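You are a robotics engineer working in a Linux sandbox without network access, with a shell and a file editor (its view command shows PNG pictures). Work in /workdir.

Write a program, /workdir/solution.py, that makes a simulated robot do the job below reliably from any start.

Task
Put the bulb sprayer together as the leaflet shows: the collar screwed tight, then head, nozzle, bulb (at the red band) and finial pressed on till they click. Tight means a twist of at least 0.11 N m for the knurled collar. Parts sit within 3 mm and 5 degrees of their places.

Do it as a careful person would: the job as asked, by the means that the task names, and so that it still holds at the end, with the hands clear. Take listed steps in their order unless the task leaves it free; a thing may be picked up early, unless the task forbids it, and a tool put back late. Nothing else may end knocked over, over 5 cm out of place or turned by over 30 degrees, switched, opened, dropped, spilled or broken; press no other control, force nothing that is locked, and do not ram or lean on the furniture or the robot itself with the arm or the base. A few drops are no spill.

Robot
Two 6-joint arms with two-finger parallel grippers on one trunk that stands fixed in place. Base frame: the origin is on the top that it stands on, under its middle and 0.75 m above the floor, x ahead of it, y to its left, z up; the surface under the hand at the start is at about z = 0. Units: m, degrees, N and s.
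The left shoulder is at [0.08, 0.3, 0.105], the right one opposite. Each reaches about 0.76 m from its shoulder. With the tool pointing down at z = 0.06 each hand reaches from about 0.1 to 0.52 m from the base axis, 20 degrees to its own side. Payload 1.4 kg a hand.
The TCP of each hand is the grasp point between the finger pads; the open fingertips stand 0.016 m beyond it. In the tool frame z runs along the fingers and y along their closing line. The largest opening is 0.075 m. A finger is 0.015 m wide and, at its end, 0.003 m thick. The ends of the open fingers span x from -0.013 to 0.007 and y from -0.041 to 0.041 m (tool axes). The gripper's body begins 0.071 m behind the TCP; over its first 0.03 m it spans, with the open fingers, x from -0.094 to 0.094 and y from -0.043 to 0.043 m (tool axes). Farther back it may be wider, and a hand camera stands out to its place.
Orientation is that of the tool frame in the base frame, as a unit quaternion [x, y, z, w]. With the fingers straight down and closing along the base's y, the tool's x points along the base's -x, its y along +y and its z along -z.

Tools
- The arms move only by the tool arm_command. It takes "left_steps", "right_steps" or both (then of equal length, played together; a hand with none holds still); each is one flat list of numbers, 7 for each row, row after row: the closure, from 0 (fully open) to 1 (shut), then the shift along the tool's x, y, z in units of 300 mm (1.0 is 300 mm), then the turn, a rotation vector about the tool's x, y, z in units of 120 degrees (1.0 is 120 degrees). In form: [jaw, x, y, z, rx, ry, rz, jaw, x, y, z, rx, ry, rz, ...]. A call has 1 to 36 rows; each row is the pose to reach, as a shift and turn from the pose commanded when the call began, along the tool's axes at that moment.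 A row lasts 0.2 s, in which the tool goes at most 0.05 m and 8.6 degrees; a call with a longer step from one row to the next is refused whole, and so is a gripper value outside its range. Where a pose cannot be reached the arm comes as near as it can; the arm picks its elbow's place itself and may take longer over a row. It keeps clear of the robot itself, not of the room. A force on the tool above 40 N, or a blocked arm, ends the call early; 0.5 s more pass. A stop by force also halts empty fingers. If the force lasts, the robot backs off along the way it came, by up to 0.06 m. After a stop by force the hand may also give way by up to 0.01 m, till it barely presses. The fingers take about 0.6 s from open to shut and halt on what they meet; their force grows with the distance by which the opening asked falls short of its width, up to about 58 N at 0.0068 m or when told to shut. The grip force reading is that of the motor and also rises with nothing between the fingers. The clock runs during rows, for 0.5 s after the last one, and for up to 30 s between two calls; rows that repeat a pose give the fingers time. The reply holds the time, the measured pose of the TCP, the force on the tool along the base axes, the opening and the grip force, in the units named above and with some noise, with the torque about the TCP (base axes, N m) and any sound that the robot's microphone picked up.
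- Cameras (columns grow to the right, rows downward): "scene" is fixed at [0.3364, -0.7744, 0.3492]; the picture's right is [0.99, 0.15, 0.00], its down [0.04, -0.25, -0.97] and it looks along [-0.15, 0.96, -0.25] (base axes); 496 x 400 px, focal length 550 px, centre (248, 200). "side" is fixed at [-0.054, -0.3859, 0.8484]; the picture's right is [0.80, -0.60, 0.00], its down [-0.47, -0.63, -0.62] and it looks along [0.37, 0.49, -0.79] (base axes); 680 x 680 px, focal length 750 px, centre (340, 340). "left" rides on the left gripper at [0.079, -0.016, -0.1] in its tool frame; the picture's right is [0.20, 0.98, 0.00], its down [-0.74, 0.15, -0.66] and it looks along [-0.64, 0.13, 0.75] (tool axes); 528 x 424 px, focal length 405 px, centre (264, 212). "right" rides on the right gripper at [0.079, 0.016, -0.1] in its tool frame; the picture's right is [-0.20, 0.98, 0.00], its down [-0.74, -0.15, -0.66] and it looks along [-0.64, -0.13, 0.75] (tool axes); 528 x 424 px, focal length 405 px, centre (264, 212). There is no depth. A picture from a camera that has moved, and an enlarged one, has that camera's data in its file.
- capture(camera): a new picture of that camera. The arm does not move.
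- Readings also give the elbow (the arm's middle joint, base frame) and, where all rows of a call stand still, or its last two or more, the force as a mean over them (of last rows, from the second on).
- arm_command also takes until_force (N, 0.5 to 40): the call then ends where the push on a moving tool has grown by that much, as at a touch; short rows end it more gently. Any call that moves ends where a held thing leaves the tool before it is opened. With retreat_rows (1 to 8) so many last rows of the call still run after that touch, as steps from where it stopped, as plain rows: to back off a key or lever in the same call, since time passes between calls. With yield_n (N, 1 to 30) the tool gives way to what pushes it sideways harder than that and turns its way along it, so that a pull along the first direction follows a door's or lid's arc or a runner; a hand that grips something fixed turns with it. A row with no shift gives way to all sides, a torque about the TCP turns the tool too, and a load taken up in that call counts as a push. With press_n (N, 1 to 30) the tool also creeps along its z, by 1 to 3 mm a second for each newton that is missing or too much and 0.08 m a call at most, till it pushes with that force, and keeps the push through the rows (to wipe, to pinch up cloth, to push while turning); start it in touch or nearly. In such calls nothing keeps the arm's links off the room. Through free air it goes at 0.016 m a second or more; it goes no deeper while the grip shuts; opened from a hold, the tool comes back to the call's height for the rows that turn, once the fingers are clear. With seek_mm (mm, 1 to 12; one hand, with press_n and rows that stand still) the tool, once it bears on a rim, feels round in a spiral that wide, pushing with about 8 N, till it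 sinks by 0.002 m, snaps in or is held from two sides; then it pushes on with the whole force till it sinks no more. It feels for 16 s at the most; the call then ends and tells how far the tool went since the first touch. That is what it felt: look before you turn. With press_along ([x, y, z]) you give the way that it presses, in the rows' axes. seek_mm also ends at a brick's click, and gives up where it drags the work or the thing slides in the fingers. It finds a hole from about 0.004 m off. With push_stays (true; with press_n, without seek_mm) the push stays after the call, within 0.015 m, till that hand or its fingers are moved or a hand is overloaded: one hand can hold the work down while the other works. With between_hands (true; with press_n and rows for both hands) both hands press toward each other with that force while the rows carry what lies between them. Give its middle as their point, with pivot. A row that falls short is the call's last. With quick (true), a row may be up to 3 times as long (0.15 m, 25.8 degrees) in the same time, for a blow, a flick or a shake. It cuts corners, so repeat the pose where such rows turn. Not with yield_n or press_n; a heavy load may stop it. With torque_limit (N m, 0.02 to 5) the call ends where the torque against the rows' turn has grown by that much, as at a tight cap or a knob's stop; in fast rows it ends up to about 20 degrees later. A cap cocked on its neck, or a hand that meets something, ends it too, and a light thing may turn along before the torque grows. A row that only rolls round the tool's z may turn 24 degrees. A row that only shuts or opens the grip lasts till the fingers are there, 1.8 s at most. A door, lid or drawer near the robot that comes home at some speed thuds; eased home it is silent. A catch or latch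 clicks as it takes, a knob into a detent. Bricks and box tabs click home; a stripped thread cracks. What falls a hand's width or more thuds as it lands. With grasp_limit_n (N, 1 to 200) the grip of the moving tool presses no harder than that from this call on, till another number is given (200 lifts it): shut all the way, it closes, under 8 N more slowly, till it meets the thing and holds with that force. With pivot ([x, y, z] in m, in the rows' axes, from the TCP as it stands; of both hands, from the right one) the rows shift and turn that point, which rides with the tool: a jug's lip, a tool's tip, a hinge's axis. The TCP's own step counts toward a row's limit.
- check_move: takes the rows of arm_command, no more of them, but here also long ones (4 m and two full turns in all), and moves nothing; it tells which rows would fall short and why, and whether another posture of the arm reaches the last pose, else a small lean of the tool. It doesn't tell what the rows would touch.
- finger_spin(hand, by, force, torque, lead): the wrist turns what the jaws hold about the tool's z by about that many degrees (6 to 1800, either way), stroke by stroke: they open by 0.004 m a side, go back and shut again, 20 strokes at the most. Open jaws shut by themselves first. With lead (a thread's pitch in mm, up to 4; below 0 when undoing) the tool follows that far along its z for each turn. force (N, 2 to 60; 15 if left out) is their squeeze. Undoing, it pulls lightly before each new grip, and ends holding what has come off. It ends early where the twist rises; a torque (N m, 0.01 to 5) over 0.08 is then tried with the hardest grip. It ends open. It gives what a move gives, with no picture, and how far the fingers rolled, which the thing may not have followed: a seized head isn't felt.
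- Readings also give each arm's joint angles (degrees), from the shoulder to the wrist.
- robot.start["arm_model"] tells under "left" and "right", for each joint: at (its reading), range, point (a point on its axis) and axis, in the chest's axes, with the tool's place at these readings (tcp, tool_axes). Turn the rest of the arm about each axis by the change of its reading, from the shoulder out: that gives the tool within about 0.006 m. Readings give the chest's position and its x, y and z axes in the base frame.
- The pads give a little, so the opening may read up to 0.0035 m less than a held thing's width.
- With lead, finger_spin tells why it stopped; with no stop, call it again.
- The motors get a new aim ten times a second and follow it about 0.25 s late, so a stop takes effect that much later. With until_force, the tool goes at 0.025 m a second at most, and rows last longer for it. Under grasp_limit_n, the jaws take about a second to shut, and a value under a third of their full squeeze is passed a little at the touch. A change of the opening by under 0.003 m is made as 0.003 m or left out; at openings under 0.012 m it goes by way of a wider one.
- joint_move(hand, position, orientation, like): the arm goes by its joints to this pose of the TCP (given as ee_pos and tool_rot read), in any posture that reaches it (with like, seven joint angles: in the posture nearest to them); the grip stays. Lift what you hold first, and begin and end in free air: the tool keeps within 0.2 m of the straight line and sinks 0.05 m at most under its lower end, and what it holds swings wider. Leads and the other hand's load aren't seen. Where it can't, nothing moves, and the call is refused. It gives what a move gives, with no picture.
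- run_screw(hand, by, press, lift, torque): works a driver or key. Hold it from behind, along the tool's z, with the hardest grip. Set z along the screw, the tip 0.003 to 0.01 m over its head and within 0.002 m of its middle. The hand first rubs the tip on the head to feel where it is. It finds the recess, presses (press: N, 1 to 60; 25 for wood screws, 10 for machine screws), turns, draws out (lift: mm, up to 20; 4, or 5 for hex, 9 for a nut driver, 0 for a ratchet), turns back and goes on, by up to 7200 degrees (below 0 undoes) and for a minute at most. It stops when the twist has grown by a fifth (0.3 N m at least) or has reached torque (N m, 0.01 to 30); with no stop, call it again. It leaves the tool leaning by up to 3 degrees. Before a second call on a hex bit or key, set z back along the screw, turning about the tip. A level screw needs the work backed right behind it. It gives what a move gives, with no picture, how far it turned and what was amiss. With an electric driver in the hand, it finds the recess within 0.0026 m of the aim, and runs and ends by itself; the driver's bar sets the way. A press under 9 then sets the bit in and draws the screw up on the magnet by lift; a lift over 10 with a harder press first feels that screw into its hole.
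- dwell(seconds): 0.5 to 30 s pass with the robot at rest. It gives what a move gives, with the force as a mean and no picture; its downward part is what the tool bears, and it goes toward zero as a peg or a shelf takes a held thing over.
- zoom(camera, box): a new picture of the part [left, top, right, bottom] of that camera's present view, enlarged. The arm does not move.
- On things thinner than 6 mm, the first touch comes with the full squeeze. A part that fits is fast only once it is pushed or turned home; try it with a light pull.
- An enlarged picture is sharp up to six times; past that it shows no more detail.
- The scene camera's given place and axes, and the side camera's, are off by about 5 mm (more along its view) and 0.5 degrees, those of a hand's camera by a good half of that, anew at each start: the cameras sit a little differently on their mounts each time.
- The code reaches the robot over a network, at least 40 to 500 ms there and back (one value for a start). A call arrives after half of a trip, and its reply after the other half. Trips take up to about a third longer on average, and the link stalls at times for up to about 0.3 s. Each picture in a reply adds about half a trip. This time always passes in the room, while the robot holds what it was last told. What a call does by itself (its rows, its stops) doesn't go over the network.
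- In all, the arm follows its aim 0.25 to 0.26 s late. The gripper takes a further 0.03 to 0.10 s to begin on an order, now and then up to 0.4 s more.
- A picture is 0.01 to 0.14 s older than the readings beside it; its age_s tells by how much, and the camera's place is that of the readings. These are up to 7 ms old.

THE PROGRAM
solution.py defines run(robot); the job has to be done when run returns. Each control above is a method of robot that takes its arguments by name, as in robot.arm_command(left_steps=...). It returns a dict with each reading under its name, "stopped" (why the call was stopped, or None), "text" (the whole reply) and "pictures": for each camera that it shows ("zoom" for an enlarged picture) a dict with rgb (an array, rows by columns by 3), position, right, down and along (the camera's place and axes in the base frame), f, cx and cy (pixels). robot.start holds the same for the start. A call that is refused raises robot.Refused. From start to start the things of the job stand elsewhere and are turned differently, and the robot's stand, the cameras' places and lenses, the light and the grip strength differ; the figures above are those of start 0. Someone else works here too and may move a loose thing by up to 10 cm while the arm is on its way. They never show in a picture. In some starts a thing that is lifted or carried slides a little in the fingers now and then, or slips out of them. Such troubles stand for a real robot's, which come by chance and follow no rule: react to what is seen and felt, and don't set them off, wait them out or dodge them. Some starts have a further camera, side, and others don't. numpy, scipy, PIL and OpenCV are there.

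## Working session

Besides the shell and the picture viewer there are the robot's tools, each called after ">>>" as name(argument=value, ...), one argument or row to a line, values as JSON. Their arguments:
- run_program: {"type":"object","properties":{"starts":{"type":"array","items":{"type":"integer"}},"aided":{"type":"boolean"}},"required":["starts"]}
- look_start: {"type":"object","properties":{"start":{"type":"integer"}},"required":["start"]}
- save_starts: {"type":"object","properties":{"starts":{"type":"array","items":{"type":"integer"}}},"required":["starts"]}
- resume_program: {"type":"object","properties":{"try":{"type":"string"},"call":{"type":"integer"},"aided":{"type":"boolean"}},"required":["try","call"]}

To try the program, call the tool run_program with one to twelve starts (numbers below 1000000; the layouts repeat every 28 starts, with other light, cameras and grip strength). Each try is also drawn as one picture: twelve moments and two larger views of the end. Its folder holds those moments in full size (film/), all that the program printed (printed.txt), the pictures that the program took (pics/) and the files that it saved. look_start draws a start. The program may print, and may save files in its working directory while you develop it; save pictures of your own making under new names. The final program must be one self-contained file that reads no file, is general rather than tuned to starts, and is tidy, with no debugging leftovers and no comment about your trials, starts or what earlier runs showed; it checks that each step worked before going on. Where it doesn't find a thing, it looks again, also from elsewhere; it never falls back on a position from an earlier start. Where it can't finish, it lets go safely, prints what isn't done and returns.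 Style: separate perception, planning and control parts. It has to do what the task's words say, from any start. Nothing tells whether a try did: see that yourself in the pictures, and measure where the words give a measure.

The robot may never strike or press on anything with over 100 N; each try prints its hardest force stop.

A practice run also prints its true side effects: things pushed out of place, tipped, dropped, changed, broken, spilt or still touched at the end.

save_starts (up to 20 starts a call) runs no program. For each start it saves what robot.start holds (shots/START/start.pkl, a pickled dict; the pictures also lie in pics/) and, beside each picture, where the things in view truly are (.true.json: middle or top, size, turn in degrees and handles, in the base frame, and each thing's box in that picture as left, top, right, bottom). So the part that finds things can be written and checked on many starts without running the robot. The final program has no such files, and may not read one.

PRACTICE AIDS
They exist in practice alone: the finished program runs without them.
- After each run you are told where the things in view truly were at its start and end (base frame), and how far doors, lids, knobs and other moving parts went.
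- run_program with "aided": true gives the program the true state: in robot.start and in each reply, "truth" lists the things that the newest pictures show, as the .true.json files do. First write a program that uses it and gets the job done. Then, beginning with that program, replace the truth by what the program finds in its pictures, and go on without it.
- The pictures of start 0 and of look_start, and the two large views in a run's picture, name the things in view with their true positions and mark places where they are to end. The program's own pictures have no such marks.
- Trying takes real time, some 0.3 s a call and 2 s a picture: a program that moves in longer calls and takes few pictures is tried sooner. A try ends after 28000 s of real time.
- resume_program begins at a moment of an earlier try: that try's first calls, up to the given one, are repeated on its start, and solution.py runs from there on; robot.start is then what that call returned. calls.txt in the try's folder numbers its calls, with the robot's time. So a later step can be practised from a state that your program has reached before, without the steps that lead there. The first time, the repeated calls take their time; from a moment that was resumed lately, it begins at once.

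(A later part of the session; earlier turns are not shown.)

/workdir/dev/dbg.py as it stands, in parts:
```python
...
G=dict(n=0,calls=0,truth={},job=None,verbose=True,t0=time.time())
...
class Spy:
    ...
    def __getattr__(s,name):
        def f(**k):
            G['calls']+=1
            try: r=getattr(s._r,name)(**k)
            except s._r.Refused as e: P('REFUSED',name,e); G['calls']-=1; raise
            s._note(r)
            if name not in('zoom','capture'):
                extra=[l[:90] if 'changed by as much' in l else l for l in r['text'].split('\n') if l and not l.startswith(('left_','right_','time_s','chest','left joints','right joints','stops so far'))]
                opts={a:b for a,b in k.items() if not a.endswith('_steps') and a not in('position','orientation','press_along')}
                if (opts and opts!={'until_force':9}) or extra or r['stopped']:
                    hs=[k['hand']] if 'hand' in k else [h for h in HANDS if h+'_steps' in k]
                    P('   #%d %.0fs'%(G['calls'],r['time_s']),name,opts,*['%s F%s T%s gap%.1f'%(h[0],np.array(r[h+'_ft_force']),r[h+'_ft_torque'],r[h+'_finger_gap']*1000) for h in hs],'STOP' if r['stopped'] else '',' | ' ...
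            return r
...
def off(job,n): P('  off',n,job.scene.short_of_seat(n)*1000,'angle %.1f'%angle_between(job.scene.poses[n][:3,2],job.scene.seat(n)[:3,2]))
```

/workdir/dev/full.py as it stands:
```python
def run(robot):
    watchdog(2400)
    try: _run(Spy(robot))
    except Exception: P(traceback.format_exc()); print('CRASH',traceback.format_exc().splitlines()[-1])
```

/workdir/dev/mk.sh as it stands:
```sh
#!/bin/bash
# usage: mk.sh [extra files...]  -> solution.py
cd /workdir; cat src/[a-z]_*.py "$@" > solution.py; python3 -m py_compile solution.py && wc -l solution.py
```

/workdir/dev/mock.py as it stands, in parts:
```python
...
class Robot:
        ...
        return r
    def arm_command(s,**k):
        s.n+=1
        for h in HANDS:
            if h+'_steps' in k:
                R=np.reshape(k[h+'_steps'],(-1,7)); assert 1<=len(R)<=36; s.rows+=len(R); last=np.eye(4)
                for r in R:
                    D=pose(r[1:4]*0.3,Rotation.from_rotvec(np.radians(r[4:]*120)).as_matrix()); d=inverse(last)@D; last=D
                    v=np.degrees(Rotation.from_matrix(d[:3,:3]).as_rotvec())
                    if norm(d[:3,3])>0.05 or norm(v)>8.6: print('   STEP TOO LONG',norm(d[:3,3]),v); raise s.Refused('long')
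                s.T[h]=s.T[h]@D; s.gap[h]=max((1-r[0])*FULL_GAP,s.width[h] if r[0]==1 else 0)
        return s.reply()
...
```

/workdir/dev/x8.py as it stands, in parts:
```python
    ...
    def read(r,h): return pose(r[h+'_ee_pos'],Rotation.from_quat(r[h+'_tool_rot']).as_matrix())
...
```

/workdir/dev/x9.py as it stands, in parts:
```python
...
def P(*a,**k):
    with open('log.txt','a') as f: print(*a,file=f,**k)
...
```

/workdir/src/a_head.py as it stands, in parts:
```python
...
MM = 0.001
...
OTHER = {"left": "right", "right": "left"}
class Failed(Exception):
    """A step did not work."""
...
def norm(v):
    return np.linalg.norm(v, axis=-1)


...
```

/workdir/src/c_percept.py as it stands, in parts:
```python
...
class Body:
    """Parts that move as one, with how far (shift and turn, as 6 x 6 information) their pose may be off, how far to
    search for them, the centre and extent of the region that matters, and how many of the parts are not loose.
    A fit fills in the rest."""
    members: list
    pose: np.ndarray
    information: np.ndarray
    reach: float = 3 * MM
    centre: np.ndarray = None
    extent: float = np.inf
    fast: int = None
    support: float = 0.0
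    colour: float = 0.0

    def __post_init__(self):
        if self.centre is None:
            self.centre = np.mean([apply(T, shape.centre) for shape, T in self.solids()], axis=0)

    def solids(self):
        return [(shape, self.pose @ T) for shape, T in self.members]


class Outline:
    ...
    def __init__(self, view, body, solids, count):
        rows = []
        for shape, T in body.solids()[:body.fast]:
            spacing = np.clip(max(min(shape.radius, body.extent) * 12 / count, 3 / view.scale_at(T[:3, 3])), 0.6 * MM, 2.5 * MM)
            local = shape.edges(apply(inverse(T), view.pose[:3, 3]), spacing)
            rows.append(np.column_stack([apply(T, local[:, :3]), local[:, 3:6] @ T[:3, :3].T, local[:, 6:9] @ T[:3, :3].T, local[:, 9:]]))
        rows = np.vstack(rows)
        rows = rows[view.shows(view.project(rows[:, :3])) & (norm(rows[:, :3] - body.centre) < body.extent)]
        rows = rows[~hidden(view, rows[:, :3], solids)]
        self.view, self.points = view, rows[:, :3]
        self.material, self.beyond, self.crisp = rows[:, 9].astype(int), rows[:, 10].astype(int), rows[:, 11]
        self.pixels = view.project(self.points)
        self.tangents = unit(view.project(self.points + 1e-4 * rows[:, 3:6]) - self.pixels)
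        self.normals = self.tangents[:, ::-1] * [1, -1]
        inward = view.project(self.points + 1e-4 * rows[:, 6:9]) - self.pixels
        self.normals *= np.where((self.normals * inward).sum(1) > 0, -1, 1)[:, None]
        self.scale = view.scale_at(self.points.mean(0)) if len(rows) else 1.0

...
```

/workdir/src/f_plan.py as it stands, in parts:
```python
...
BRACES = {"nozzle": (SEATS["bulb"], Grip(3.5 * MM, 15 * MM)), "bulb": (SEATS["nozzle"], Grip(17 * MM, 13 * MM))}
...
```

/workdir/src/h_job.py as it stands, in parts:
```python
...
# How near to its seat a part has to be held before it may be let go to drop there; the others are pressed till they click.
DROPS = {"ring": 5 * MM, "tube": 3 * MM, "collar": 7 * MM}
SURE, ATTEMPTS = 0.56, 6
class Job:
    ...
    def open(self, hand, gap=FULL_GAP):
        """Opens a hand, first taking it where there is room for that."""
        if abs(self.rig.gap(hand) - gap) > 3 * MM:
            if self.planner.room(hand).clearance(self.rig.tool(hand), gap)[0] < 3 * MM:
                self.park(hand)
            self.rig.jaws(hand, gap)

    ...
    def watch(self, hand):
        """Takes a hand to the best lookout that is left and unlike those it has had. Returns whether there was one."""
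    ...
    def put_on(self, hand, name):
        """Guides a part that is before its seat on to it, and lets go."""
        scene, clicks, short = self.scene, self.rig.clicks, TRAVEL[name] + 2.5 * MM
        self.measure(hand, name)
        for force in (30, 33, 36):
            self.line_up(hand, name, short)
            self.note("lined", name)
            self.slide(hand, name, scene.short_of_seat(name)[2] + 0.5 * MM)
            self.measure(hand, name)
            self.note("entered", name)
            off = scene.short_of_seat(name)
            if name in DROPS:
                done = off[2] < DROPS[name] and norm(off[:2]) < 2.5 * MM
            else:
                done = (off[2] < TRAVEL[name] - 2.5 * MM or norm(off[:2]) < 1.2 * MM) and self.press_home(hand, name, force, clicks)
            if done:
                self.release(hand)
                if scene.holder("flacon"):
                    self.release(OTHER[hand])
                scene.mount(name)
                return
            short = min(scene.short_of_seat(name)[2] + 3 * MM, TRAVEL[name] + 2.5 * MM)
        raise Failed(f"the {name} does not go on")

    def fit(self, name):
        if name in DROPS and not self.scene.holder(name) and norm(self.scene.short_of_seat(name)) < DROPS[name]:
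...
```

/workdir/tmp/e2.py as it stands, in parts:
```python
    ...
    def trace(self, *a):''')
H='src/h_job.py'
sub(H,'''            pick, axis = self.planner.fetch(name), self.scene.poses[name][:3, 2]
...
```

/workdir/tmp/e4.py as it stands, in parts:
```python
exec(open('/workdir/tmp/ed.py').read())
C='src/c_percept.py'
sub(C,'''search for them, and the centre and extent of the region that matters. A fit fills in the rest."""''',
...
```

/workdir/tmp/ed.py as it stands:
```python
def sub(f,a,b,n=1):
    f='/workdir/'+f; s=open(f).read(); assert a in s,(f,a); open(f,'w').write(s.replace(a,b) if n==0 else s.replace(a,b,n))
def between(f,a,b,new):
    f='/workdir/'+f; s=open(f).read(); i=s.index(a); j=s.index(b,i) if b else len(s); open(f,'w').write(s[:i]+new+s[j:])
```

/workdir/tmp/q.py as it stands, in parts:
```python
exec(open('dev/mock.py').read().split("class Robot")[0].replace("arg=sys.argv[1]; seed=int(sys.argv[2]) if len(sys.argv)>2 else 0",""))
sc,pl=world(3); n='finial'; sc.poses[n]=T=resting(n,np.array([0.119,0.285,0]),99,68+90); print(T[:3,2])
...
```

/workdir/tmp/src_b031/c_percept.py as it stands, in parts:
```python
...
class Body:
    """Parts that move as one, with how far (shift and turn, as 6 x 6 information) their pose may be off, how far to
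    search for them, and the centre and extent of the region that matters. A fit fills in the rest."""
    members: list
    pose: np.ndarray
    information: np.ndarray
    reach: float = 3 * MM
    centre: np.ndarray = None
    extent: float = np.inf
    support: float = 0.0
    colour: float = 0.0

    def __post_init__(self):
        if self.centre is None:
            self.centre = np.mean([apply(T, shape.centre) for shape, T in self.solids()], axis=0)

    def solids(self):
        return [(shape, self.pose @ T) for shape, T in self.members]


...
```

```bash
cd /workdir; cat > tmp/e1.py <<'EOF'
exec(open('/workdir/tmp/ed.py').read())
sub('src/c_percept.py','''search for them, the centre and extent of the region that matters, and how many of the parts are not loose.
    A fit fills in the rest."""''','''search for them, and the centre and extent of the region that matters. A fit fills in the rest."""''')
sub('src/c_percept.py','    fast: int = None\n','')
sub('src/c_percept.py','body.solids()[:body.fast]','body.solids()')
sub('src/h_job.py','"collar": 7 * MM}','"collar": 14 * MM}')
sub('src/h_job.py','done = off[2] < DROPS[name] and norm(off[:2]) < 2.5 * MM','done = off[2] < DROPS[name] and norm(off[:2]) < 3 * MM')
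sub('src/h_job.py','''TRAVEL[name] + 2.5 * MM)
        raise Failed(f"the {name} does not go on")''','''TRAVEL[name] + 2.5 * MM)
            if name not in BRACES:
                self.watch(OTHER[hand])
        raise Failed(f"the {name} does not go on")''')
sub('dev/mock.py','    def arm_command(s,**k):','    def check_move(s,**k): return dict(text="every row is in reach")\n    def arm_command(s,**k):')
EOF
python3 tmp/e1.py; grep -n "TRAVEL =" -A3 src/*.py; grep -n "fetch" tmp/p1.py; head -20 tmp/p1.py; dev/mk.sh; (timeout 200 python3 dev/mock.py 2 & timeout 200 python3 dev/mock.py 6; wait)
```

```text
src/b_models.py:190:TRAVEL = {"ring": 22.3 * MM, "tube": 60 * MM, "collar": 30.8 * MM, "head": 14.8 * MM, "nozzle": PIN_LENGTH, "bulb": PIN_LENGTH, "finial": 6.7 * MM}
src/b_models.py-191-
src/b_models.py-192-# One finger's outline as its camera sees it (mm, tool axes; y counts from the pad outward).
src/b_models.py-193-FINGER_OUTLINE = np.array([[7, 23.7, -51], [7, 7.6, -11.8], [7, 2.7, 15], [7, 1.5, 15.5], [7, 0.1, 15.6], [-4.5, 0.2, 15.5],
32:            try: p=pl.fetch(n)
exec(open('dev/off.py').read())
def truth(s):
    T={}
    for f in glob.glob(f'shots/{s}/pics/*.true.json'):
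        for t in json.load(open(f))['things']: T[t['name'].split()[-1]]=t
    return T
LENS=pickle.load(open('shots/9/start.pkl','rb'))['pictures']
def world(s,seed=0):
    T=truth(s); sc=Scene(); rng=np.random.default_rng(s+100*seed); b=T['board']; sc.board=pose([*b['centre'][:2],BOARD_TOP],turn(Z,b['yaw']+90))
    B=sc.board
    sc.poses['tube']=B@pose(np.array([45,220,63])*MM); sc.poses['nozzle']=B@pose(np.array([-45,-228,14])*MM,axes(Y,Z)); sc.poses['bulb']=B@pose(np.array([65,-142.5,20])*MM,axes(-Y,Z))
    for n in ['flacon','ring','collar','head','finial']:
        if n not in T: continue
        R=turn(Z,rng.uniform(0,360))@turn(X,T[n]['tilt'] if n!='ring' else 0)
        P=pose(np.array(T[n]['centre'])-R@SHAPES[n].centre,R); g=Room(sc,'left').ground(apply(P,SHAPES[n].hull)).min()
        sc.poses[n]=shifted(P,-Z*g)
    for h in HANDS: sc.hands[h]=(Planner.parking(h),FULL_GAP)
    return sc,Planner(sc,Calibration(),LENS)
def desc(p,sc,n):
    if p is None: return None
2283 solution.py
6 fla:l -10/9 LAY rin:l 0/0 tub:l -15/14 col:l 0/0 gcl32 gcl32 gcl32 gcl32 gcl32 hea:l 90/4 LAY hea:l 75/26 gcl18 noz:r -90/0 fla:l -5/15 bul:r 90/0 fla:l -5/60 fin:l -55/25 The sprayer is together. | calls 170 rows 1306 56s
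2 fla:r -10/9 LAY rin:l 0/0 tub:l -15/14 col:l 0/0 gcl32 gcl32 gcl32 gcl32 gcl32 hea:r -75/25 noz:r -90/0 fla:l 20/19 bul:r 90/0 fla:l -10/75 fin:l -150/29 LAY fin:r -75/24 The sprayer is together. | calls 164 rows 1262 61s
```

```bash
cd /workdir; dev/mk.sh dev/dbg.py dev/x9.py dev/full.py; rm -rf tmp/src_b036; cp -r src tmp/src_b036
```

```text
2420 solution.py
```

>>> run_program(
  starts=[58,59,62,72,78,79,73,82],
)

```text
start 58: the program ran to its end; ended at 74 s after 37 calls; force stops 0; side effects: none; picture: runs/036_start58/film.png
truly, at the start (base frame, m): cut glass flacon middle [0.329, -0.016, 0.048], turned 141.0 degrees; fluted neck ring middle [0.163, 0.199, 0.014], turned -91.0 degrees; dip tube middle [0.308, 0.22, 0.052], turned -90.0 degrees; knurled collar middle [0.33, 0.136, 0.017], turned -45.0 degrees; spray head middle [0.161, -0.144, 0.017], turned -14.0 degrees; spray nozzle middle [0.218, -0.211, 0.023], turned 166.0 degrees; netted bulb middle [0.328, -0.184, 0.029], turned 92.0 degrees; enamel finial middle [0.126, 0.243, 0.013], turned -157.0 degrees; sprayer leaflet middle [0.525, -0.048, 0.133], turned -93.0 degrees; sprayer kit board middle [0.263, 0.0, 0.036], turned -90.0 degrees
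truly, at the end (base frame, m): cut glass flacon middle [0.329, -0.016, 0.048], turned 141.0 degrees; fluted neck ring middle [0.163, 0.199, 0.014], turned -91.0 degrees; dip tube middle [0.308, 0.22, 0.052], turned -90.0 degrees; knurled collar middle [0.33, 0.136, 0.017], turned -45.0 degrees; spray head middle [0.161, -0.144, 0.017], turned -14.0 degrees; spray nozzle middle [0.218, -0.211, 0.023], turned 166.0 degrees; netted bulb middle [0.328, -0.184, 0.029], turned 92.0 degrees; enamel finial middle [0.126, 0.243, 0.013], turned -157.0 degrees; sprayer kit board middle [0.263, 0.0, 0.036], turned -90.0 degrees; sprayer leaflet middle [0.525, -0.048, 0.133], turned -93.0 degrees
CRASH KeyError: 'time_s'

start 59: the program ran to its end; ended at 83 s after 38 calls; force stops 0; side effects: none; picture: runs/036_start59/film.png
truly, at the start (base frame, m): cut glass flacon middle [0.248, 0.08, 0.048], turned 142.0 degrees; fluted neck ring middle [0.19, -0.05, 0.014], turned 25.0 degrees; dip tube middle [0.308, 0.27, 0.052], turned -90.0 degrees; knurled collar middle [0.319, 0.196, 0.017], turned 66.0 degrees; spray head middle [0.125, -0.118, 0.008], turned -79.0 degrees; spray nozzle middle [0.218, -0.161, 0.023], turned 166.0 degrees; netted bulb middle [0.328, -0.134, 0.029], turned 92.0 degrees; enamel finial middle [0.119, 0.285, 0.008], turned -169.0 degrees; sprayer leaflet middle [0.509, 0.087, 0.133], turned -92.0 degrees; sprayer kit board middle [0.263, 0.05, 0.036], turned -90.0 degrees
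truly, at the end (base frame, m): cut glass flacon middle [0.248, 0.08, 0.048], turned 142.0 degrees; fluted neck ring middle [0.19, -0.05, 0.014], turned 25.0 degrees; dip tube middle [0.308, 0.27, 0.052], turned -90.0 degrees; knurled collar middle [0.319, 0.196, 0.017], turned 66.0 degrees; spray head middle [0.125, -0.118, 0.008], turned -79.0 degrees; spray nozzle middle [0.218, -0.161, 0.023], turned 166.0 degrees; netted bulb middle [0.328, -0.134, 0.029], turned 92.0 degrees; enamel finial middle [0.119, 0.285, 0.008], turned -169.0 degrees; sprayer leaflet middle [0.509, 0.087, 0.133], turned -92.0 degrees; sprayer kit board middle [0.263, 0.05, 0.036], turned -90.0 degrees
CRASH KeyError: 'time_s'

start 62: the program ran to its end; ended at 98 s after 45 calls; force stops 0; side effects: none; picture: runs/036_start62/film.png
truly, at the start (base frame, m): cut glass flacon middle [0.325, 0.104, 0.048], turned -78.0 degrees; fluted neck ring middle [0.238, -0.05, 0.014], turned 133.0 degrees; dip tube middle [0.358, 0.27, 0.052], turned -90.0 degrees; knurled collar middle [0.411, 0.217, 0.017], turned 132.0 degrees; spray head middle [0.183, -0.051, 0.011], turned 93.0 degrees; spray nozzle middle [0.268, -0.161, 0.023], turned 166.0 degrees; netted bulb middle [0.378, -0.134, 0.029], turned 92.0 degrees; enamel finial middle [0.172, 0.294, 0.008], turned 54.0 degrees; sprayer leaflet middle [0.572, 0.131, 0.133], turned -92.0 degrees; sprayer kit board middle [0.313, 0.05, 0.036], turned -90.0 degrees
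truly, at the end (base frame, m): cut glass flacon middle [0.351, 0.191, 0.048], turned -72.0 degrees; fluted neck ring middle [0.238, -0.05, 0.014], turned 133.0 degrees; dip tube middle [0.358, 0.27, 0.052], turned -90.0 degrees; knurled collar middle [0.411, 0.217, 0.017], turned 132.0 degrees; spray head middle [0.183, -0.051, 0.011], turned 93.0 degrees; spray nozzle middle [0.268, -0.161, 0.023], turned 166.0 degrees; netted bulb middle [0.378, -0.133, 0.029], turned 92.0 degrees; enamel finial middle [0.172, 0.294, 0.008], turned 54.0 degrees; sprayer kit board middle [0.313, 0.05, 0.036], turned -90.0 degrees; sprayer leaflet middle [0.572, 0.131, 0.133], turned -92.0 degrees
CRASH KeyError: 'time_s'

start 72: the program ran to its end; ended at 92 s after 39 calls; force stops 0; side effects: none; picture: runs/036_start72/film.png
truly, at the start (base frame, m): cut glass flacon middle [0.308, 0.085, 0.048], turned 61.0 degrees; fluted neck ring middle [0.265, 0.339, 0.011], turned 143.0 degrees; dip tube middle [0.358, 0.27, 0.052], turned -90.0 degrees; knurled collar middle [0.407, 0.171, 0.017], turned 7.0 degrees; spray head middle [0.169, -0.094, 0.008], turned 10.0 degrees; spray nozzle middle [0.268, -0.161, 0.023], turned 166.0 degrees; netted bulb middle [0.378, -0.134, 0.029], turned 92.0 degrees; enamel finial middle [0.184, 0.229, 0.009], turned 126.0 degrees; sprayer kit board middle [0.313, 0.05, 0.036], turned -90.0 degrees; sprayer leaflet middle [0.586, -0.008, 0.133], turned -103.0 degrees
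truly, at the end (base frame, m): cut glass flacon middle [0.308, 0.085, 0.048], turned 61.0 degrees; fluted neck ring middle [0.265, 0.339, 0.011], turned 143.0 degrees; dip tube middle [0.358, 0.27, 0.052], turned -90.0 degrees; knurled collar middle [0.407, 0.171, 0.017], turned 7.0 degrees; spray head middle [0.169, -0.094, 0.008], turned 10.0 degrees; spray nozzle middle [0.268, -0.161, 0.023], turned 166.0 degrees; netted bulb middle [0.378, -0.134, 0.029], turned 92.0 degrees; enamel finial middle [0.184, 0.229, 0.009], turned 126.0 degrees; sprayer kit board middle [0.313, 0.05, 0.036], turned -90.0 degrees; sprayer leaflet middle [0.586, -0.008, 0.133], turned -103.0 degrees
CRASH KeyError: 'time_s'

start 78: the program ran to its end; ended at 146 s after 61 calls; force stops 0; side effects: none; picture: runs/036_start78/film.png
truly, at the start (base frame, m): cut glass flacon middle [0.223, -0.014, 0.048], turned -170.0 degrees; fluted neck ring middle [0.009, 0.091, 0.005], turned 111.0 degrees; dip tube middle [0.308, 0.22, 0.052], turned -90.0 degrees; knurled collar middle [0.318, 0.13, 0.017], turned -90.0 degrees; spray head middle [0.144, -0.133, 0.014], turned -82.0 degrees; spray nozzle middle [0.218, -0.211, 0.023], turned 167.0 degrees; netted bulb middle [0.328, -0.184, 0.029], turned 92.0 degrees; enamel finial middle [0.275, 0.248, 0.017], turned 64.0 degrees; sprayer leaflet middle [0.514, -0.094, 0.133], turned -85.0 degrees; sprayer kit board middle [0.263, 0.0, 0.036], turned -90.0 degrees; fan kit board middle [0.216, 0.034, -0.18], turned -90.0 degrees
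truly, at the end (base frame, m): cut glass flacon middle [0.223, -0.014, 0.048], turned -170.0 degrees; fluted neck ring middle [0.009, 0.091, 0.005], turned 111.0 degrees; dip tube middle [0.308, 0.22, 0.052], turned -90.0 degrees; knurled collar middle [0.318, 0.13, 0.017], turned -90.0 degrees; spray head middle [0.144, -0.133, 0.014], turned -82.0 degrees; spray nozzle middle [0.218, -0.211, 0.023], turned 167.0 degrees; netted bulb middle [0.328, -0.184, 0.029], turned 92.0 degrees; enamel finial middle [0.275, 0.248, 0.017], turned 64.0 degrees; sprayer leaflet middle [0.514, -0.094, 0.133], turned -85.0 degrees; sprayer kit board middle [0.263, 0.0, 0.036], turned -90.0 degrees
CRASH KeyError: 'time_s'

start 79: the program ran to its end; ended at 108 s after 44 calls; force stops 0; side effects: none; picture: runs/036_start79/film.png
truly, at the start (base frame, m): cut glass flacon middle [0.326, 0.037, 0.048], turned -172.0 degrees; fluted neck ring middle [0.191, 0.183, 0.014], turned -44.0 degrees; dip tube middle [0.3, 0.24, 0.052], turned -88.0 degrees; knurled collar middle [0.362, 0.191, 0.017], turned -68.0 degrees; spray head middle [0.255, -0.107, 0.017], turned 41.0 degrees; spray nozzle middle [0.227, -0.194, 0.023], turned 168.0 degrees; netted bulb middle [0.336, -0.162, 0.029], turned 95.0 degrees; enamel finial middle [0.195, 0.276, 0.017], turned 93.0 degrees; sprayer leaflet middle [0.527, -0.033, 0.133], turned -86.0 degrees; sprayer kit board middle [0.264, 0.019, 0.036], turned -88.0 degrees
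truly, at the end (base frame, m): cut glass flacon middle [0.326, 0.037, 0.048], turned -172.0 degrees; fluted neck ring middle [0.191, 0.183, 0.014], turned -44.0 degrees; dip tube middle [0.3, 0.24, 0.052], turned -88.0 degrees; knurled collar middle [0.362, 0.191, 0.017], turned -68.0 degrees; spray head middle [0.255, -0.107, 0.017], turned 41.0 degrees; spray nozzle middle [0.227, -0.194, 0.023], turned 168.0 degrees; netted bulb middle [0.336, -0.162, 0.029], turned 95.0 degrees; enamel finial middle [0.195, 0.276, 0.017], turned 93.0 degrees; sprayer kit board middle [0.264, 0.019, 0.036], turned -88.0 degrees; sprayer leaflet middle [0.527, -0.033, 0.133], turned -86.0 degrees
CRASH KeyError: 'time_s'

start 73: the program ran to its end; ended at 99 s after 44 calls; force stops 0; side effects: none; picture: runs/036_start73/film.png
truly, at the start (base frame, m): cut glass flacon middle [0.272, 0.067, 0.048], turned -164.0 degrees; fluted neck ring middle [0.244, 0.214, 0.014], turned -54.0 degrees; dip tube middle [0.358, 0.27, 0.052], turned -90.0 degrees; knurled collar middle [0.405, 0.186, 0.017], turned -155.0 degrees; spray head middle [0.2, -0.068, 0.017], turned 23.0 degrees; spray nozzle middle [0.268, -0.161, 0.023], turned 167.0 degrees; netted bulb middle [0.378, -0.134, 0.029], turned 91.0 degrees; enamel finial middle [0.167, 0.239, 0.008], turned 140.0 degrees; sprayer leaflet middle [0.587, 0.089, 0.133], turned -80.0 degrees; sprayer kit board middle [0.313, 0.05, 0.036], turned -90.0 degrees
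truly, at the end (base frame, m): cut glass flacon middle [0.272, 0.067, 0.048], turned -164.0 degrees; fluted neck ring middle [0.244, 0.214, 0.014], turned -54.0 degrees; dip tube middle [0.358, 0.27, 0.052], turned -90.0 degrees; knurled collar middle [0.405, 0.186, 0.017], turned -155.0 degrees; spray head middle [0.2, -0.068, 0.017], turned 23.0 degrees; spray nozzle middle [0.268, -0.161, 0.023], turned 167.0 degrees; netted bulb middle [0.378, -0.134, 0.029], turned 91.0 degrees; enamel finial middle [0.167, 0.239, 0.008], turned 140.0 degrees; sprayer kit board middle [0.313, 0.05, 0.036], turned -90.0 degrees; sprayer leaflet middle [0.587, 0.089, 0.133], turned -80.0 degrees
CRASH KeyError: 'time_s'

start 82: the program ran to its end; ended at 87 s after 38 calls; force stops 0; side effects: none; picture: runs/036_start82/film.png
truly, at the start (base frame, m): cut glass flacon middle [0.25, 0.07, 0.048], turned -14.0 degrees; fluted neck ring middle [0.145, 0.11, 0.012], turned 0.0 degrees; dip tube middle [0.308, 0.22, 0.052], turned -89.0 degrees; knurled collar middle [0.324, 0.147, 0.017], turned 136.0 degrees; spray head middle [0.129, -0.106, 0.008], turned -156.0 degrees; spray nozzle middle [0.224, -0.213, 0.023], turned 167.0 degrees; netted bulb middle [0.334, -0.183, 0.029], turned 93.0 degrees; enamel finial middle [0.27, 0.242, 0.017], turned -109.0 degrees; sprayer leaflet middle [0.534, 0.086, 0.133], turned -97.0 degrees; sprayer kit board middle [0.266, -0.001, 0.036], turned -89.0 degrees
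truly, at the end (base frame, m): cut glass flacon middle [0.25, 0.07, 0.048], turned -14.0 degrees; fluted neck ring middle [0.145, 0.11, 0.012], turned 0.0 degrees; dip tube middle [0.308, 0.22, 0.052], turned -89.0 degrees; spray head middle [0.129, -0.106, 0.008], turned -156.0 degrees; spray nozzle middle [0.224, -0.213, 0.023], turned 167.0 degrees; netted bulb middle [0.334, -0.183, 0.029], turned 93.0 degrees; enamel finial middle [0.27, 0.242, 0.017], turned -109.0 degrees; sprayer leaflet middle [0.534, 0.086, 0.133], turned -97.0 degrees; sprayer kit board middle [0.266, -0.001, 0.036], turned -89.0 degrees
CRASH KeyError: 'time_s'
```

```bash
cd /workdir; tail -12 runs/036_start58/log.txt; python3 - <<'EOF'
exec(open('/workdir/tmp/ed.py').read())
sub('dev/dbg.py',"            if name not in('zoom','capture'):","            if name=='check_move': P('   #%d check'%G['calls'],r['text'].replace('\\n',' | ')[:260])\n            elif name not in('zoom','capture'):")
EOF
dev/mk.sh dev/dbg.py dev/x9.py dev/full.py; cat dev/probe.py | head -40; tail -3 runs/036_start58/calls.txt
```

```text
                                                                                                                                                                             ~~~~~^^^^^^^^^
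  File "solution.py", line 1987, in take
    roomy = self.planner.room(hand).clearance(before, FULL_GAP)[0] > 8 * MM and rig.admits(hand, [before], FULL_GAP)
                                                                                ~~~~~~~~~~^^^^^^^^^^^^^^^^^^^^^^^^^^
  File "solution.py", line 1710, in admits
    text = self.robot.check_move(**{f"{hand}_steps": self._rows(hand, joints, 1 - gap / FULL_GAP)})["text"]
           ~~~~~~~~~~~~~~~~~~~~~^^^^^^^^^^^^^^^^^^^^^^^^^^^^^^^^^^^^^^^^^^^^^^^^^^^^^^^^^^^^^^^^^^^
  File "solution.py", line 2328, in f
    P('   #%d %.0fs'%(G['calls'],r['time_s']),name,opts,*['%s F%s T%s gap%.1f'%(h[0],np.array(r[h+'_ft_force']),r[h+'_ft_torque'],r[h+'_finger_gap']*1000) for h in hs],'STOP' if r['stopped'] else '',' | '.join(extra)[:400])
                                 ~^^^^^^^^^^
KeyError: 'time_s'

2421 solution.py
import pickle,time
def run(robot):
    rng=np.random.default_rng(int(abs(robot.start['left_ee_pos'][0])*1e6+robot.start['pictures']['left']['f']*1000)%100000); out=[]
    t0=time.time(); rig=Rig(robot,Calibration(),Scene())
    for hand in HANDS:
        n=60000; s=SIDE[hand]
        R=turn(Z,rng.uniform(0,360,n))@turn(Y,rng.uniform(0,60,n))@turn(Z,rng.uniform(0,360,n))@DOWN
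        T=pose(np.c_[rng.uniform(0.0,0.3,n),s*rng.uniform(-0.05,0.45,n),rng.uniform(0.015,0.1,n)**2*10+0.012],R)
        T=T[joint_margin(solve_joints(hand,T))>3]
        links,_,radii=ARM_BALLS[hand]; C=ball_centres(hand,chain(hand,solve_joints(hand,T)))
        own=links<3; things=np.concatenate([np.concatenate([C[:,own],np.broadcast_to(radii[own][:,None],(len(T),own.sum(),1))],-1),np.broadcast_to(MAST,(len(T),4,4))],1)
        local=(things[...,:3]-T[:,None,:3,3])@T[:,:3,:3]
        d=np.minimum((gripper_distance(local,0.075)-things[...,3]).min(1),(norm(things[:,None,:,:3]-C[:,links>2,None])-things[:,None,:,3]-radii[links>2][:,None]).min((1,2)))
        T=T[(d>-0.03)&(d<0.03)]
        here=forward(hand,rig.states[hand].q)
        for G in T[:130]:
            q=solve_joints(hand,G); base=BASE[hand] if norm((G[:3,3]-BASE[hand])[:2])<norm(G[:2,3]) else np.zeros(3)
            O=shifted(G,unit((G[:3,3]-base)*[1,1,0]+X*0.05)*0.08+Z*0.03)
            qo=solve_joints(hand,O)
            if np.isnan(qo).any(): continue
            W=np.vstack([forward(hand,np.linspace(rig.states[hand].q,qo,5)[1:]),line_between(O,G,0.045)])
            S=inverse(here)@W
            rows=np.column_stack([np.zeros(len(S)),S[:,:3,3]/0.3,np.degrees(Rotation.from_matrix(S[:,:3,:3]).as_rotvec())/120]).ravel().tolist()
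            try: r=robot.check_move(**{hand+'_steps':rows})['text']
            except robot.Refused as e: r='REFUSED '+str(e)
            out.append((hand,W,r))
            if time.time()-t0>150: break
    pickle.dump(out,open('probe.pkl','wb')); print(len(out),time.time()-t0); print(*[o[2][:600] for o in out[:3]],sep='\n')
35 66.9 s arm_command
36 67.0 s capture
37 73.9 s check_move
```

>>> run_program(
  starts=[58,59,62,72,78,79,73,82],
)

```text
start 58: the program ran to its end; ended at 628 s after 375 calls; force stops 0; side effects: none; picture: runs/037_start58/film.png
truly, at the start (base frame, m): cut glass flacon middle [0.329, -0.016, 0.048], turned 141.0 degrees; fluted neck ring middle [0.163, 0.199, 0.014], turned -91.0 degrees; dip tube middle [0.308, 0.22, 0.052], turned -90.0 degrees; knurled collar middle [0.33, 0.136, 0.017], turned -45.0 degrees; spray head middle [0.161, -0.144, 0.017], turned -14.0 degrees; spray nozzle middle [0.218, -0.211, 0.023], turned 166.0 degrees; netted bulb middle [0.328, -0.184, 0.029], turned 92.0 degrees; enamel finial middle [0.126, 0.243, 0.013], turned -157.0 degrees; sprayer leaflet middle [0.525, -0.048, 0.133], turned -93.0 degrees; sprayer kit board middle [0.263, 0.0, 0.036], turned -90.0 degrees
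truly, at the end (base frame, m): cut glass flacon middle [0.251, 0.031, 0.048], turned 3.0 degrees; fluted neck ring middle [0.251, 0.031, 0.07], turned -58.0 degrees; dip tube middle [0.251, 0.031, 0.067], turned 110.0 degrees; knurled collar middle [0.251, 0.031, 0.084], turned 136.0 degrees; spray head middle [0.251, 0.031, 0.111], turned -162.0 degrees; spray nozzle middle [0.278, 0.04, 0.115], turned -71.0 degrees; netted bulb middle [0.201, 0.014, 0.115], turned 108.0 degrees; enamel finial middle [0.251, 0.031, 0.137], turned 120.0 degrees; sprayer leaflet middle [0.525, -0.048, 0.133], turned -93.0 degrees; sprayer kit board middle [0.263, 0.0, 0.036], turned -90.0 degrees
The sprayer is together.

start 59: the program ran to its end; ended at 604 s after 398 calls; force stops 0; side effects: none; picture: runs/037_start59/film.png
truly, at the start (base frame, m): cut glass flacon middle [0.248, 0.08, 0.048], turned 142.0 degrees; fluted neck ring middle [0.19, -0.05, 0.014], turned 25.0 degrees; dip tube middle [0.308, 0.27, 0.052], turned -90.0 degrees; knurled collar middle [0.319, 0.196, 0.017], turned 66.0 degrees; spray head middle [0.125, -0.118, 0.008], turned -79.0 degrees; spray nozzle middle [0.218, -0.161, 0.023], turned 166.0 degrees; netted bulb middle [0.328, -0.134, 0.029], turned 92.0 degrees; enamel finial middle [0.119, 0.285, 0.008], turned -169.0 degrees; sprayer leaflet middle [0.509, 0.087, 0.133], turned -92.0 degrees; sprayer kit board middle [0.263, 0.05, 0.036], turned -90.0 degrees
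truly, at the end (base frame, m): cut glass flacon middle [0.233, 0.033, 0.048], turned 149.0 degrees; fluted neck ring middle [0.233, 0.032, 0.07], turned -121.0 degrees; dip tube middle [0.234, 0.033, 0.067], turned -142.0 degrees; knurled collar middle [0.233, 0.033, 0.084], turned -112.0 degrees; spray head middle [0.233, 0.033, 0.111], turned -149.0 degrees; spray nozzle middle [0.257, 0.047, 0.115], turned -58.0 degrees; netted bulb middle [0.188, 0.005, 0.115], turned 121.0 degrees; enamel finial middle [0.119, 0.285, 0.008], turned -169.0 degrees; sprayer leaflet middle [0.509, 0.087, 0.133], turned -92.0 degrees; sprayer kit board middle [0.263, 0.05, 0.036], turned -90.0 degrees
Mishap: the ring is not where it was.
Mishap: no way to take the finial.
Mishap: no way to take the finial.
Mishap: no way to take the finial.
Mishap: no way to take the finial.
Mishap: no way to take the finial.
Mishap: no way to take the finial.
Not done: the finial.

start 62: the program ran to its end; ended at 806 s after 437 calls; force stops 0; side effects: none; picture: runs/037_start62/film.png
truly, at the start (base frame, m): cut glass flacon middle [0.325, 0.104, 0.048], turned -78.0 degrees; fluted neck ring middle [0.238, -0.05, 0.014], turned 133.0 degrees; dip tube middle [0.358, 0.27, 0.052], turned -90.0 degrees; knurled collar middle [0.411, 0.217, 0.017], turned 132.0 degrees; spray head middle [0.183, -0.051, 0.011], turned 93.0 degrees; spray nozzle middle [0.268, -0.161, 0.023], turned 166.0 degrees; netted bulb middle [0.378, -0.134, 0.029], turned 92.0 degrees; enamel finial middle [0.172, 0.294, 0.008], turned 54.0 degrees; sprayer leaflet middle [0.572, 0.131, 0.133], turned -92.0 degrees; sprayer kit board middle [0.313, 0.05, 0.036], turned -90.0 degrees
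truly, at the end (base frame, m): cut glass flacon middle [0.256, 0.023, 0.048], turned 149.0 degrees; fluted neck ring middle [0.257, 0.024, 0.07], turned -96.0 degrees; dip tube middle [0.256, 0.023, 0.067], turned 150.0 degrees; knurled collar middle [0.256, 0.023, 0.084], turned 93.0 degrees; spray head middle [0.256, 0.023, 0.111], turned -162.0 degrees; spray nozzle middle [0.283, 0.032, 0.115], turned -72.0 degrees; netted bulb middle [0.206, 0.006, 0.115], turned 108.0 degrees; enamel finial middle [0.256, 0.023, 0.137], turned -92.0 degrees; sprayer leaflet middle [0.572, 0.131, 0.133], turned -92.0 degrees; sprayer kit board middle [0.313, 0.05, 0.036], turned -90.0 degrees
Mishap: the finial is not where it was.
Mishap: the push was cut short: stopped in row 4 (right hand): the arm was blocked; the commanded pose is now the measured one.
The sprayer is together.

start 72: the program ran to its end; ended at 908 s after 488 calls; force stops 0; side effects: none; picture: runs/037_start72/film.png
truly, at the start (base frame, m): cut glass flacon middle [0.308, 0.085, 0.048], turned 61.0 degrees; fluted neck ring middle [0.265, 0.339, 0.011], turned 143.0 degrees; dip tube middle [0.358, 0.27, 0.052], turned -90.0 degrees; knurled collar middle [0.407, 0.171, 0.017], turned 7.0 degrees; spray head middle [0.169, -0.094, 0.008], turned 10.0 degrees; spray nozzle middle [0.268, -0.161, 0.023], turned 166.0 degrees; netted bulb middle [0.378, -0.134, 0.029], turned 92.0 degrees; enamel finial middle [0.184, 0.229, 0.009], turned 126.0 degrees; sprayer kit board middle [0.313, 0.05, 0.036], turned -90.0 degrees; sprayer leaflet middle [0.586, -0.008, 0.133], turned -103.0 degrees
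truly, at the end (base frame, m): cut glass flacon middle [0.239, 0.02, 0.048], turned 46.0 degrees; fluted neck ring middle [0.239, 0.021, 0.07], turned 80.0 degrees; dip tube middle [0.239, 0.02, 0.067], turned -134.0 degrees; knurled collar middle [0.239, 0.02, 0.084], turned -100.0 degrees; spray head middle [0.239, 0.02, 0.111], turned -164.0 degrees; spray nozzle middle [0.266, 0.028, 0.115], turned -74.0 degrees; netted bulb middle [0.188, 0.006, 0.115], turned 106.0 degrees; enamel finial middle [0.239, 0.02, 0.137], turned 59.0 degrees; sprayer kit board middle [0.313, 0.049, 0.036], turned -90.0 degrees; sprayer leaflet middle [0.586, -0.008, 0.133], turned -103.0 degrees
Mishap: the ring is not where it was.
Mishap: the left hand stopped on its way: out of reach.
Mishap: the left hand stopped on its way: out of reach.
Mishap: the left hand stopped on its way: out of reach.
Mishap: the finial is not where it was.
The sprayer is together.

start 78: the program ran to its end; ended at 925 s after 493 calls; force stops 0; side effects: at finial is still touched; picture: runs/037_start78/film.png
truly, at the start (base frame, m): cut glass flacon middle [0.223, -0.014, 0.048], turned -170.0 degrees; fluted neck ring middle [0.009, 0.091, 0.005], turned 111.0 degrees; dip tube middle [0.308, 0.22, 0.052], turned -90.0 degrees; knurled collar middle [0.318, 0.13, 0.017], turned -90.0 degrees; spray head middle [0.144, -0.133, 0.014], turned -82.0 degrees; spray nozzle middle [0.218, -0.211, 0.023], turned 167.0 degrees; netted bulb middle [0.328, -0.184, 0.029], turned 92.0 degrees; enamel finial middle [0.275, 0.248, 0.017], turned 64.0 degrees; sprayer leaflet middle [0.514, -0.094, 0.133], turned -85.0 degrees; sprayer kit board middle [0.263, 0.0, 0.036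], turned -90.0 degrees; fan kit board middle [0.216, 0.034, -0.18], turned -90.0 degrees
truly, at the end (base frame, m): cut glass flacon middle [0.281, 0.044, 0.048], turned -2.0 degrees; fluted neck ring middle [0.281, 0.043, 0.07], turned 164.0 degrees; dip tube middle [0.281, 0.044, 0.067], turned 19.0 degrees; knurled collar middle [0.281, 0.044, 0.084], turned -54.0 degrees; spray head middle [0.281, 0.044, 0.112], turned -174.0 degrees; spray nozzle middle [0.309, 0.047, 0.115], turned -83.0 degrees; netted bulb middle [0.228, 0.038, 0.115], turned 96.0 degrees; enamel finial middle [0.336, 0.342, 0.25], turned -151.0 degrees; sprayer leaflet middle [0.514, -0.094, 0.133], turned -85.0 degrees; sprayer kit board middle [0.264, 0.0, 0.036], turned -90.0 degrees
Mishap: the left hand stopped on its way: stopped in row 19 (left hand): the arm was blocked (upper arm on something outside); the commanded pose is now the measured one.
Mishap: the left hand stopped on its way: out of reach.
Mishap: the finial is not where it was.
Mishap: no place to lay the finial down.
Mishap: no place to lay the finial down.
Mishap: no place to lay the finial down.
Mishap: no place to lay the finial down.
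Mishap: no place to lay the finial down.
Not done: the finial.
Mishap while withdrawing: no place to lay the finial down.
Mishap while withdrawing: no place to lay the finial down.

start 79: the program ran to its end; ended at 741 s after 375 calls; force stops 0; side effects: none; picture: runs/037_start79/film.png
truly, at the start (base frame, m): cut glass flacon middle [0.326, 0.037, 0.048], turned -172.0 degrees; fluted neck ring middle [0.191, 0.183, 0.014], turned -44.0 degrees; dip tube middle [0.3, 0.24, 0.052], turned -88.0 degrees; knurled collar middle [0.362, 0.191, 0.017], turned -68.0 degrees; spray head middle [0.255, -0.107, 0.017], turned 41.0 degrees; spray nozzle middle [0.227, -0.194, 0.023], turned 168.0 degrees; netted bulb middle [0.336, -0.162, 0.029], turned 95.0 degrees; enamel finial middle [0.195, 0.276, 0.017], turned 93.0 degrees; sprayer leaflet middle [0.527, -0.033, 0.133], turned -86.0 degrees; sprayer kit board middle [0.264, 0.019, 0.036], turned -88.0 degrees
truly, at the end (base frame, m): cut glass flacon middle [0.222, 0.019, 0.048], turned 170.0 degrees; fluted neck ring middle [0.222, 0.019, 0.07], turned -82.0 degrees; dip tube middle [0.222, 0.019, 0.067], turned -169.0 degrees; knurled collar middle [0.222, 0.019, 0.084], turned -163.0 degrees; spray head middle [0.222, 0.019, 0.111], turned -165.0 degrees; spray nozzle middle [0.249, 0.027, 0.115], turned -75.0 degrees; netted bulb middle [0.171, 0.005, 0.115], turned 105.0 degrees; enamel finial middle [0.222, 0.019, 0.137], turned -73.0 degrees; sprayer kit board middle [0.264, 0.019, 0.036], turned -88.0 degrees; sprayer leaflet middle [0.527, -0.033, 0.133], turned -86.0 degrees
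The sprayer is together.

start 73: the program ran to its end; ended at 814 s after 453 calls; force stops 0; side effects: none; picture: runs/037_start73/film.png
truly, at the start (base frame, m): cut glass flacon middle [0.272, 0.067, 0.048], turned -164.0 degrees; fluted neck ring middle [0.244, 0.214, 0.014], turned -54.0 degrees; dip tube middle [0.358, 0.27, 0.052], turned -90.0 degrees; knurled collar middle [0.405, 0.186, 0.017], turned -155.0 degrees; spray head middle [0.2, -0.068, 0.017], turned 23.0 degrees; spray nozzle middle [0.268, -0.161, 0.023], turned 167.0 degrees; netted bulb middle [0.378, -0.134, 0.029], turned 91.0 degrees; enamel finial middle [0.167, 0.239, 0.008], turned 140.0 degrees; sprayer leaflet middle [0.587, 0.089, 0.133], turned -80.0 degrees; sprayer kit board middle [0.313, 0.05, 0.036], turned -90.0 degrees
truly, at the end (base frame, m): cut glass flacon middle [0.25, 0.036, 0.048], turned 162.0 degrees; fluted neck ring middle [0.25, 0.037, 0.07], turned 153.0 degrees; dip tube middle [0.251, 0.036, 0.067], turned -141.0 degrees; knurled collar middle [0.25, 0.036, 0.084], turned 90.0 degrees; spray head middle [0.25, 0.036, 0.111], turned -172.0 degrees; spray nozzle middle [0.278, 0.04, 0.115], turned -82.0 degrees; netted bulb middle [0.198, 0.029, 0.115], turned 98.0 degrees; enamel finial middle [0.25, 0.036, 0.137], turned 113.0 degrees; sprayer kit board middle [0.313, 0.05, 0.036], turned -90.0 degrees; sprayer leaflet middle [0.587, 0.089, 0.133], turned -80.0 degrees
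Mishap: the left hand stopped on its way: stopped in row 5 (left hand): the held thing left the tool; the commanded pose is now the measured one.
Mishap: the flacon is not where it was.
The sprayer is together.

start 82: the program ran to its end; ended at 872 s after 540 calls; force stops 1, the hardest at 40 N; side effects: at finial is still touched; picture: runs/037_start82/film.png
truly, at the start (base frame, m): cut glass flacon middle [0.25, 0.07, 0.048], turned -14.0 degrees; fluted neck ring middle [0.145, 0.11, 0.012], turned 0.0 degrees; dip tube middle [0.308, 0.22, 0.052], turned -89.0 degrees; knurled collar middle [0.324, 0.147, 0.017], turned 136.0 degrees; spray head middle [0.129, -0.106, 0.008], turned -156.0 degrees; spray nozzle middle [0.224, -0.213, 0.023], turned 167.0 degrees; netted bulb middle [0.334, -0.183, 0.029], turned 93.0 degrees; enamel finial middle [0.27, 0.242, 0.017], turned -109.0 degrees; sprayer leaflet middle [0.534, 0.086, 0.133], turned -97.0 degrees; sprayer kit board middle [0.266, -0.001, 0.036], turned -89.0 degrees
truly, at the end (base frame, m): cut glass flacon middle [0.224, 0.021, 0.048], turned -146.0 degrees; fluted neck ring middle [0.223, 0.022, 0.07], turned -11.0 degrees; dip tube middle [0.224, 0.02, 0.067], turned 73.0 degrees; knurled collar middle [0.224, 0.021, 0.084], turned 131.0 degrees; spray head middle [0.224, 0.021, 0.111], turned -169.0 degrees; spray nozzle middle [0.246, -0.033, 0.016], turned -34.0 degrees; netted bulb middle [0.172, 0.011, 0.115], turned 101.0 degrees; enamel finial middle [0.336, 0.332, 0.243], turned -153.0 degrees; sprayer leaflet middle [0.534, 0.086, 0.133], turned -97.0 degrees; sprayer kit board middle [0.265, -0.001, 0.036], turned -89.0 degrees
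Mishap: the push was cut short: stopped in row 4 (left hand): the force on the tool passed its limit at 40 N (the readings are from after the stop); the commanded pose is now the measured one.
Mishap: the finial is not where it was.
Mishap: no place to lay the finial down.
Mishap: no place to lay the finial down.
Mishap: no place to lay the finial down.
Mishap: no place to lay the finial down.
Not done: the finial.
Mishap while withdrawing: no place to lay the finial down.
Mishap while withdrawing: no place to lay the finial down.
```

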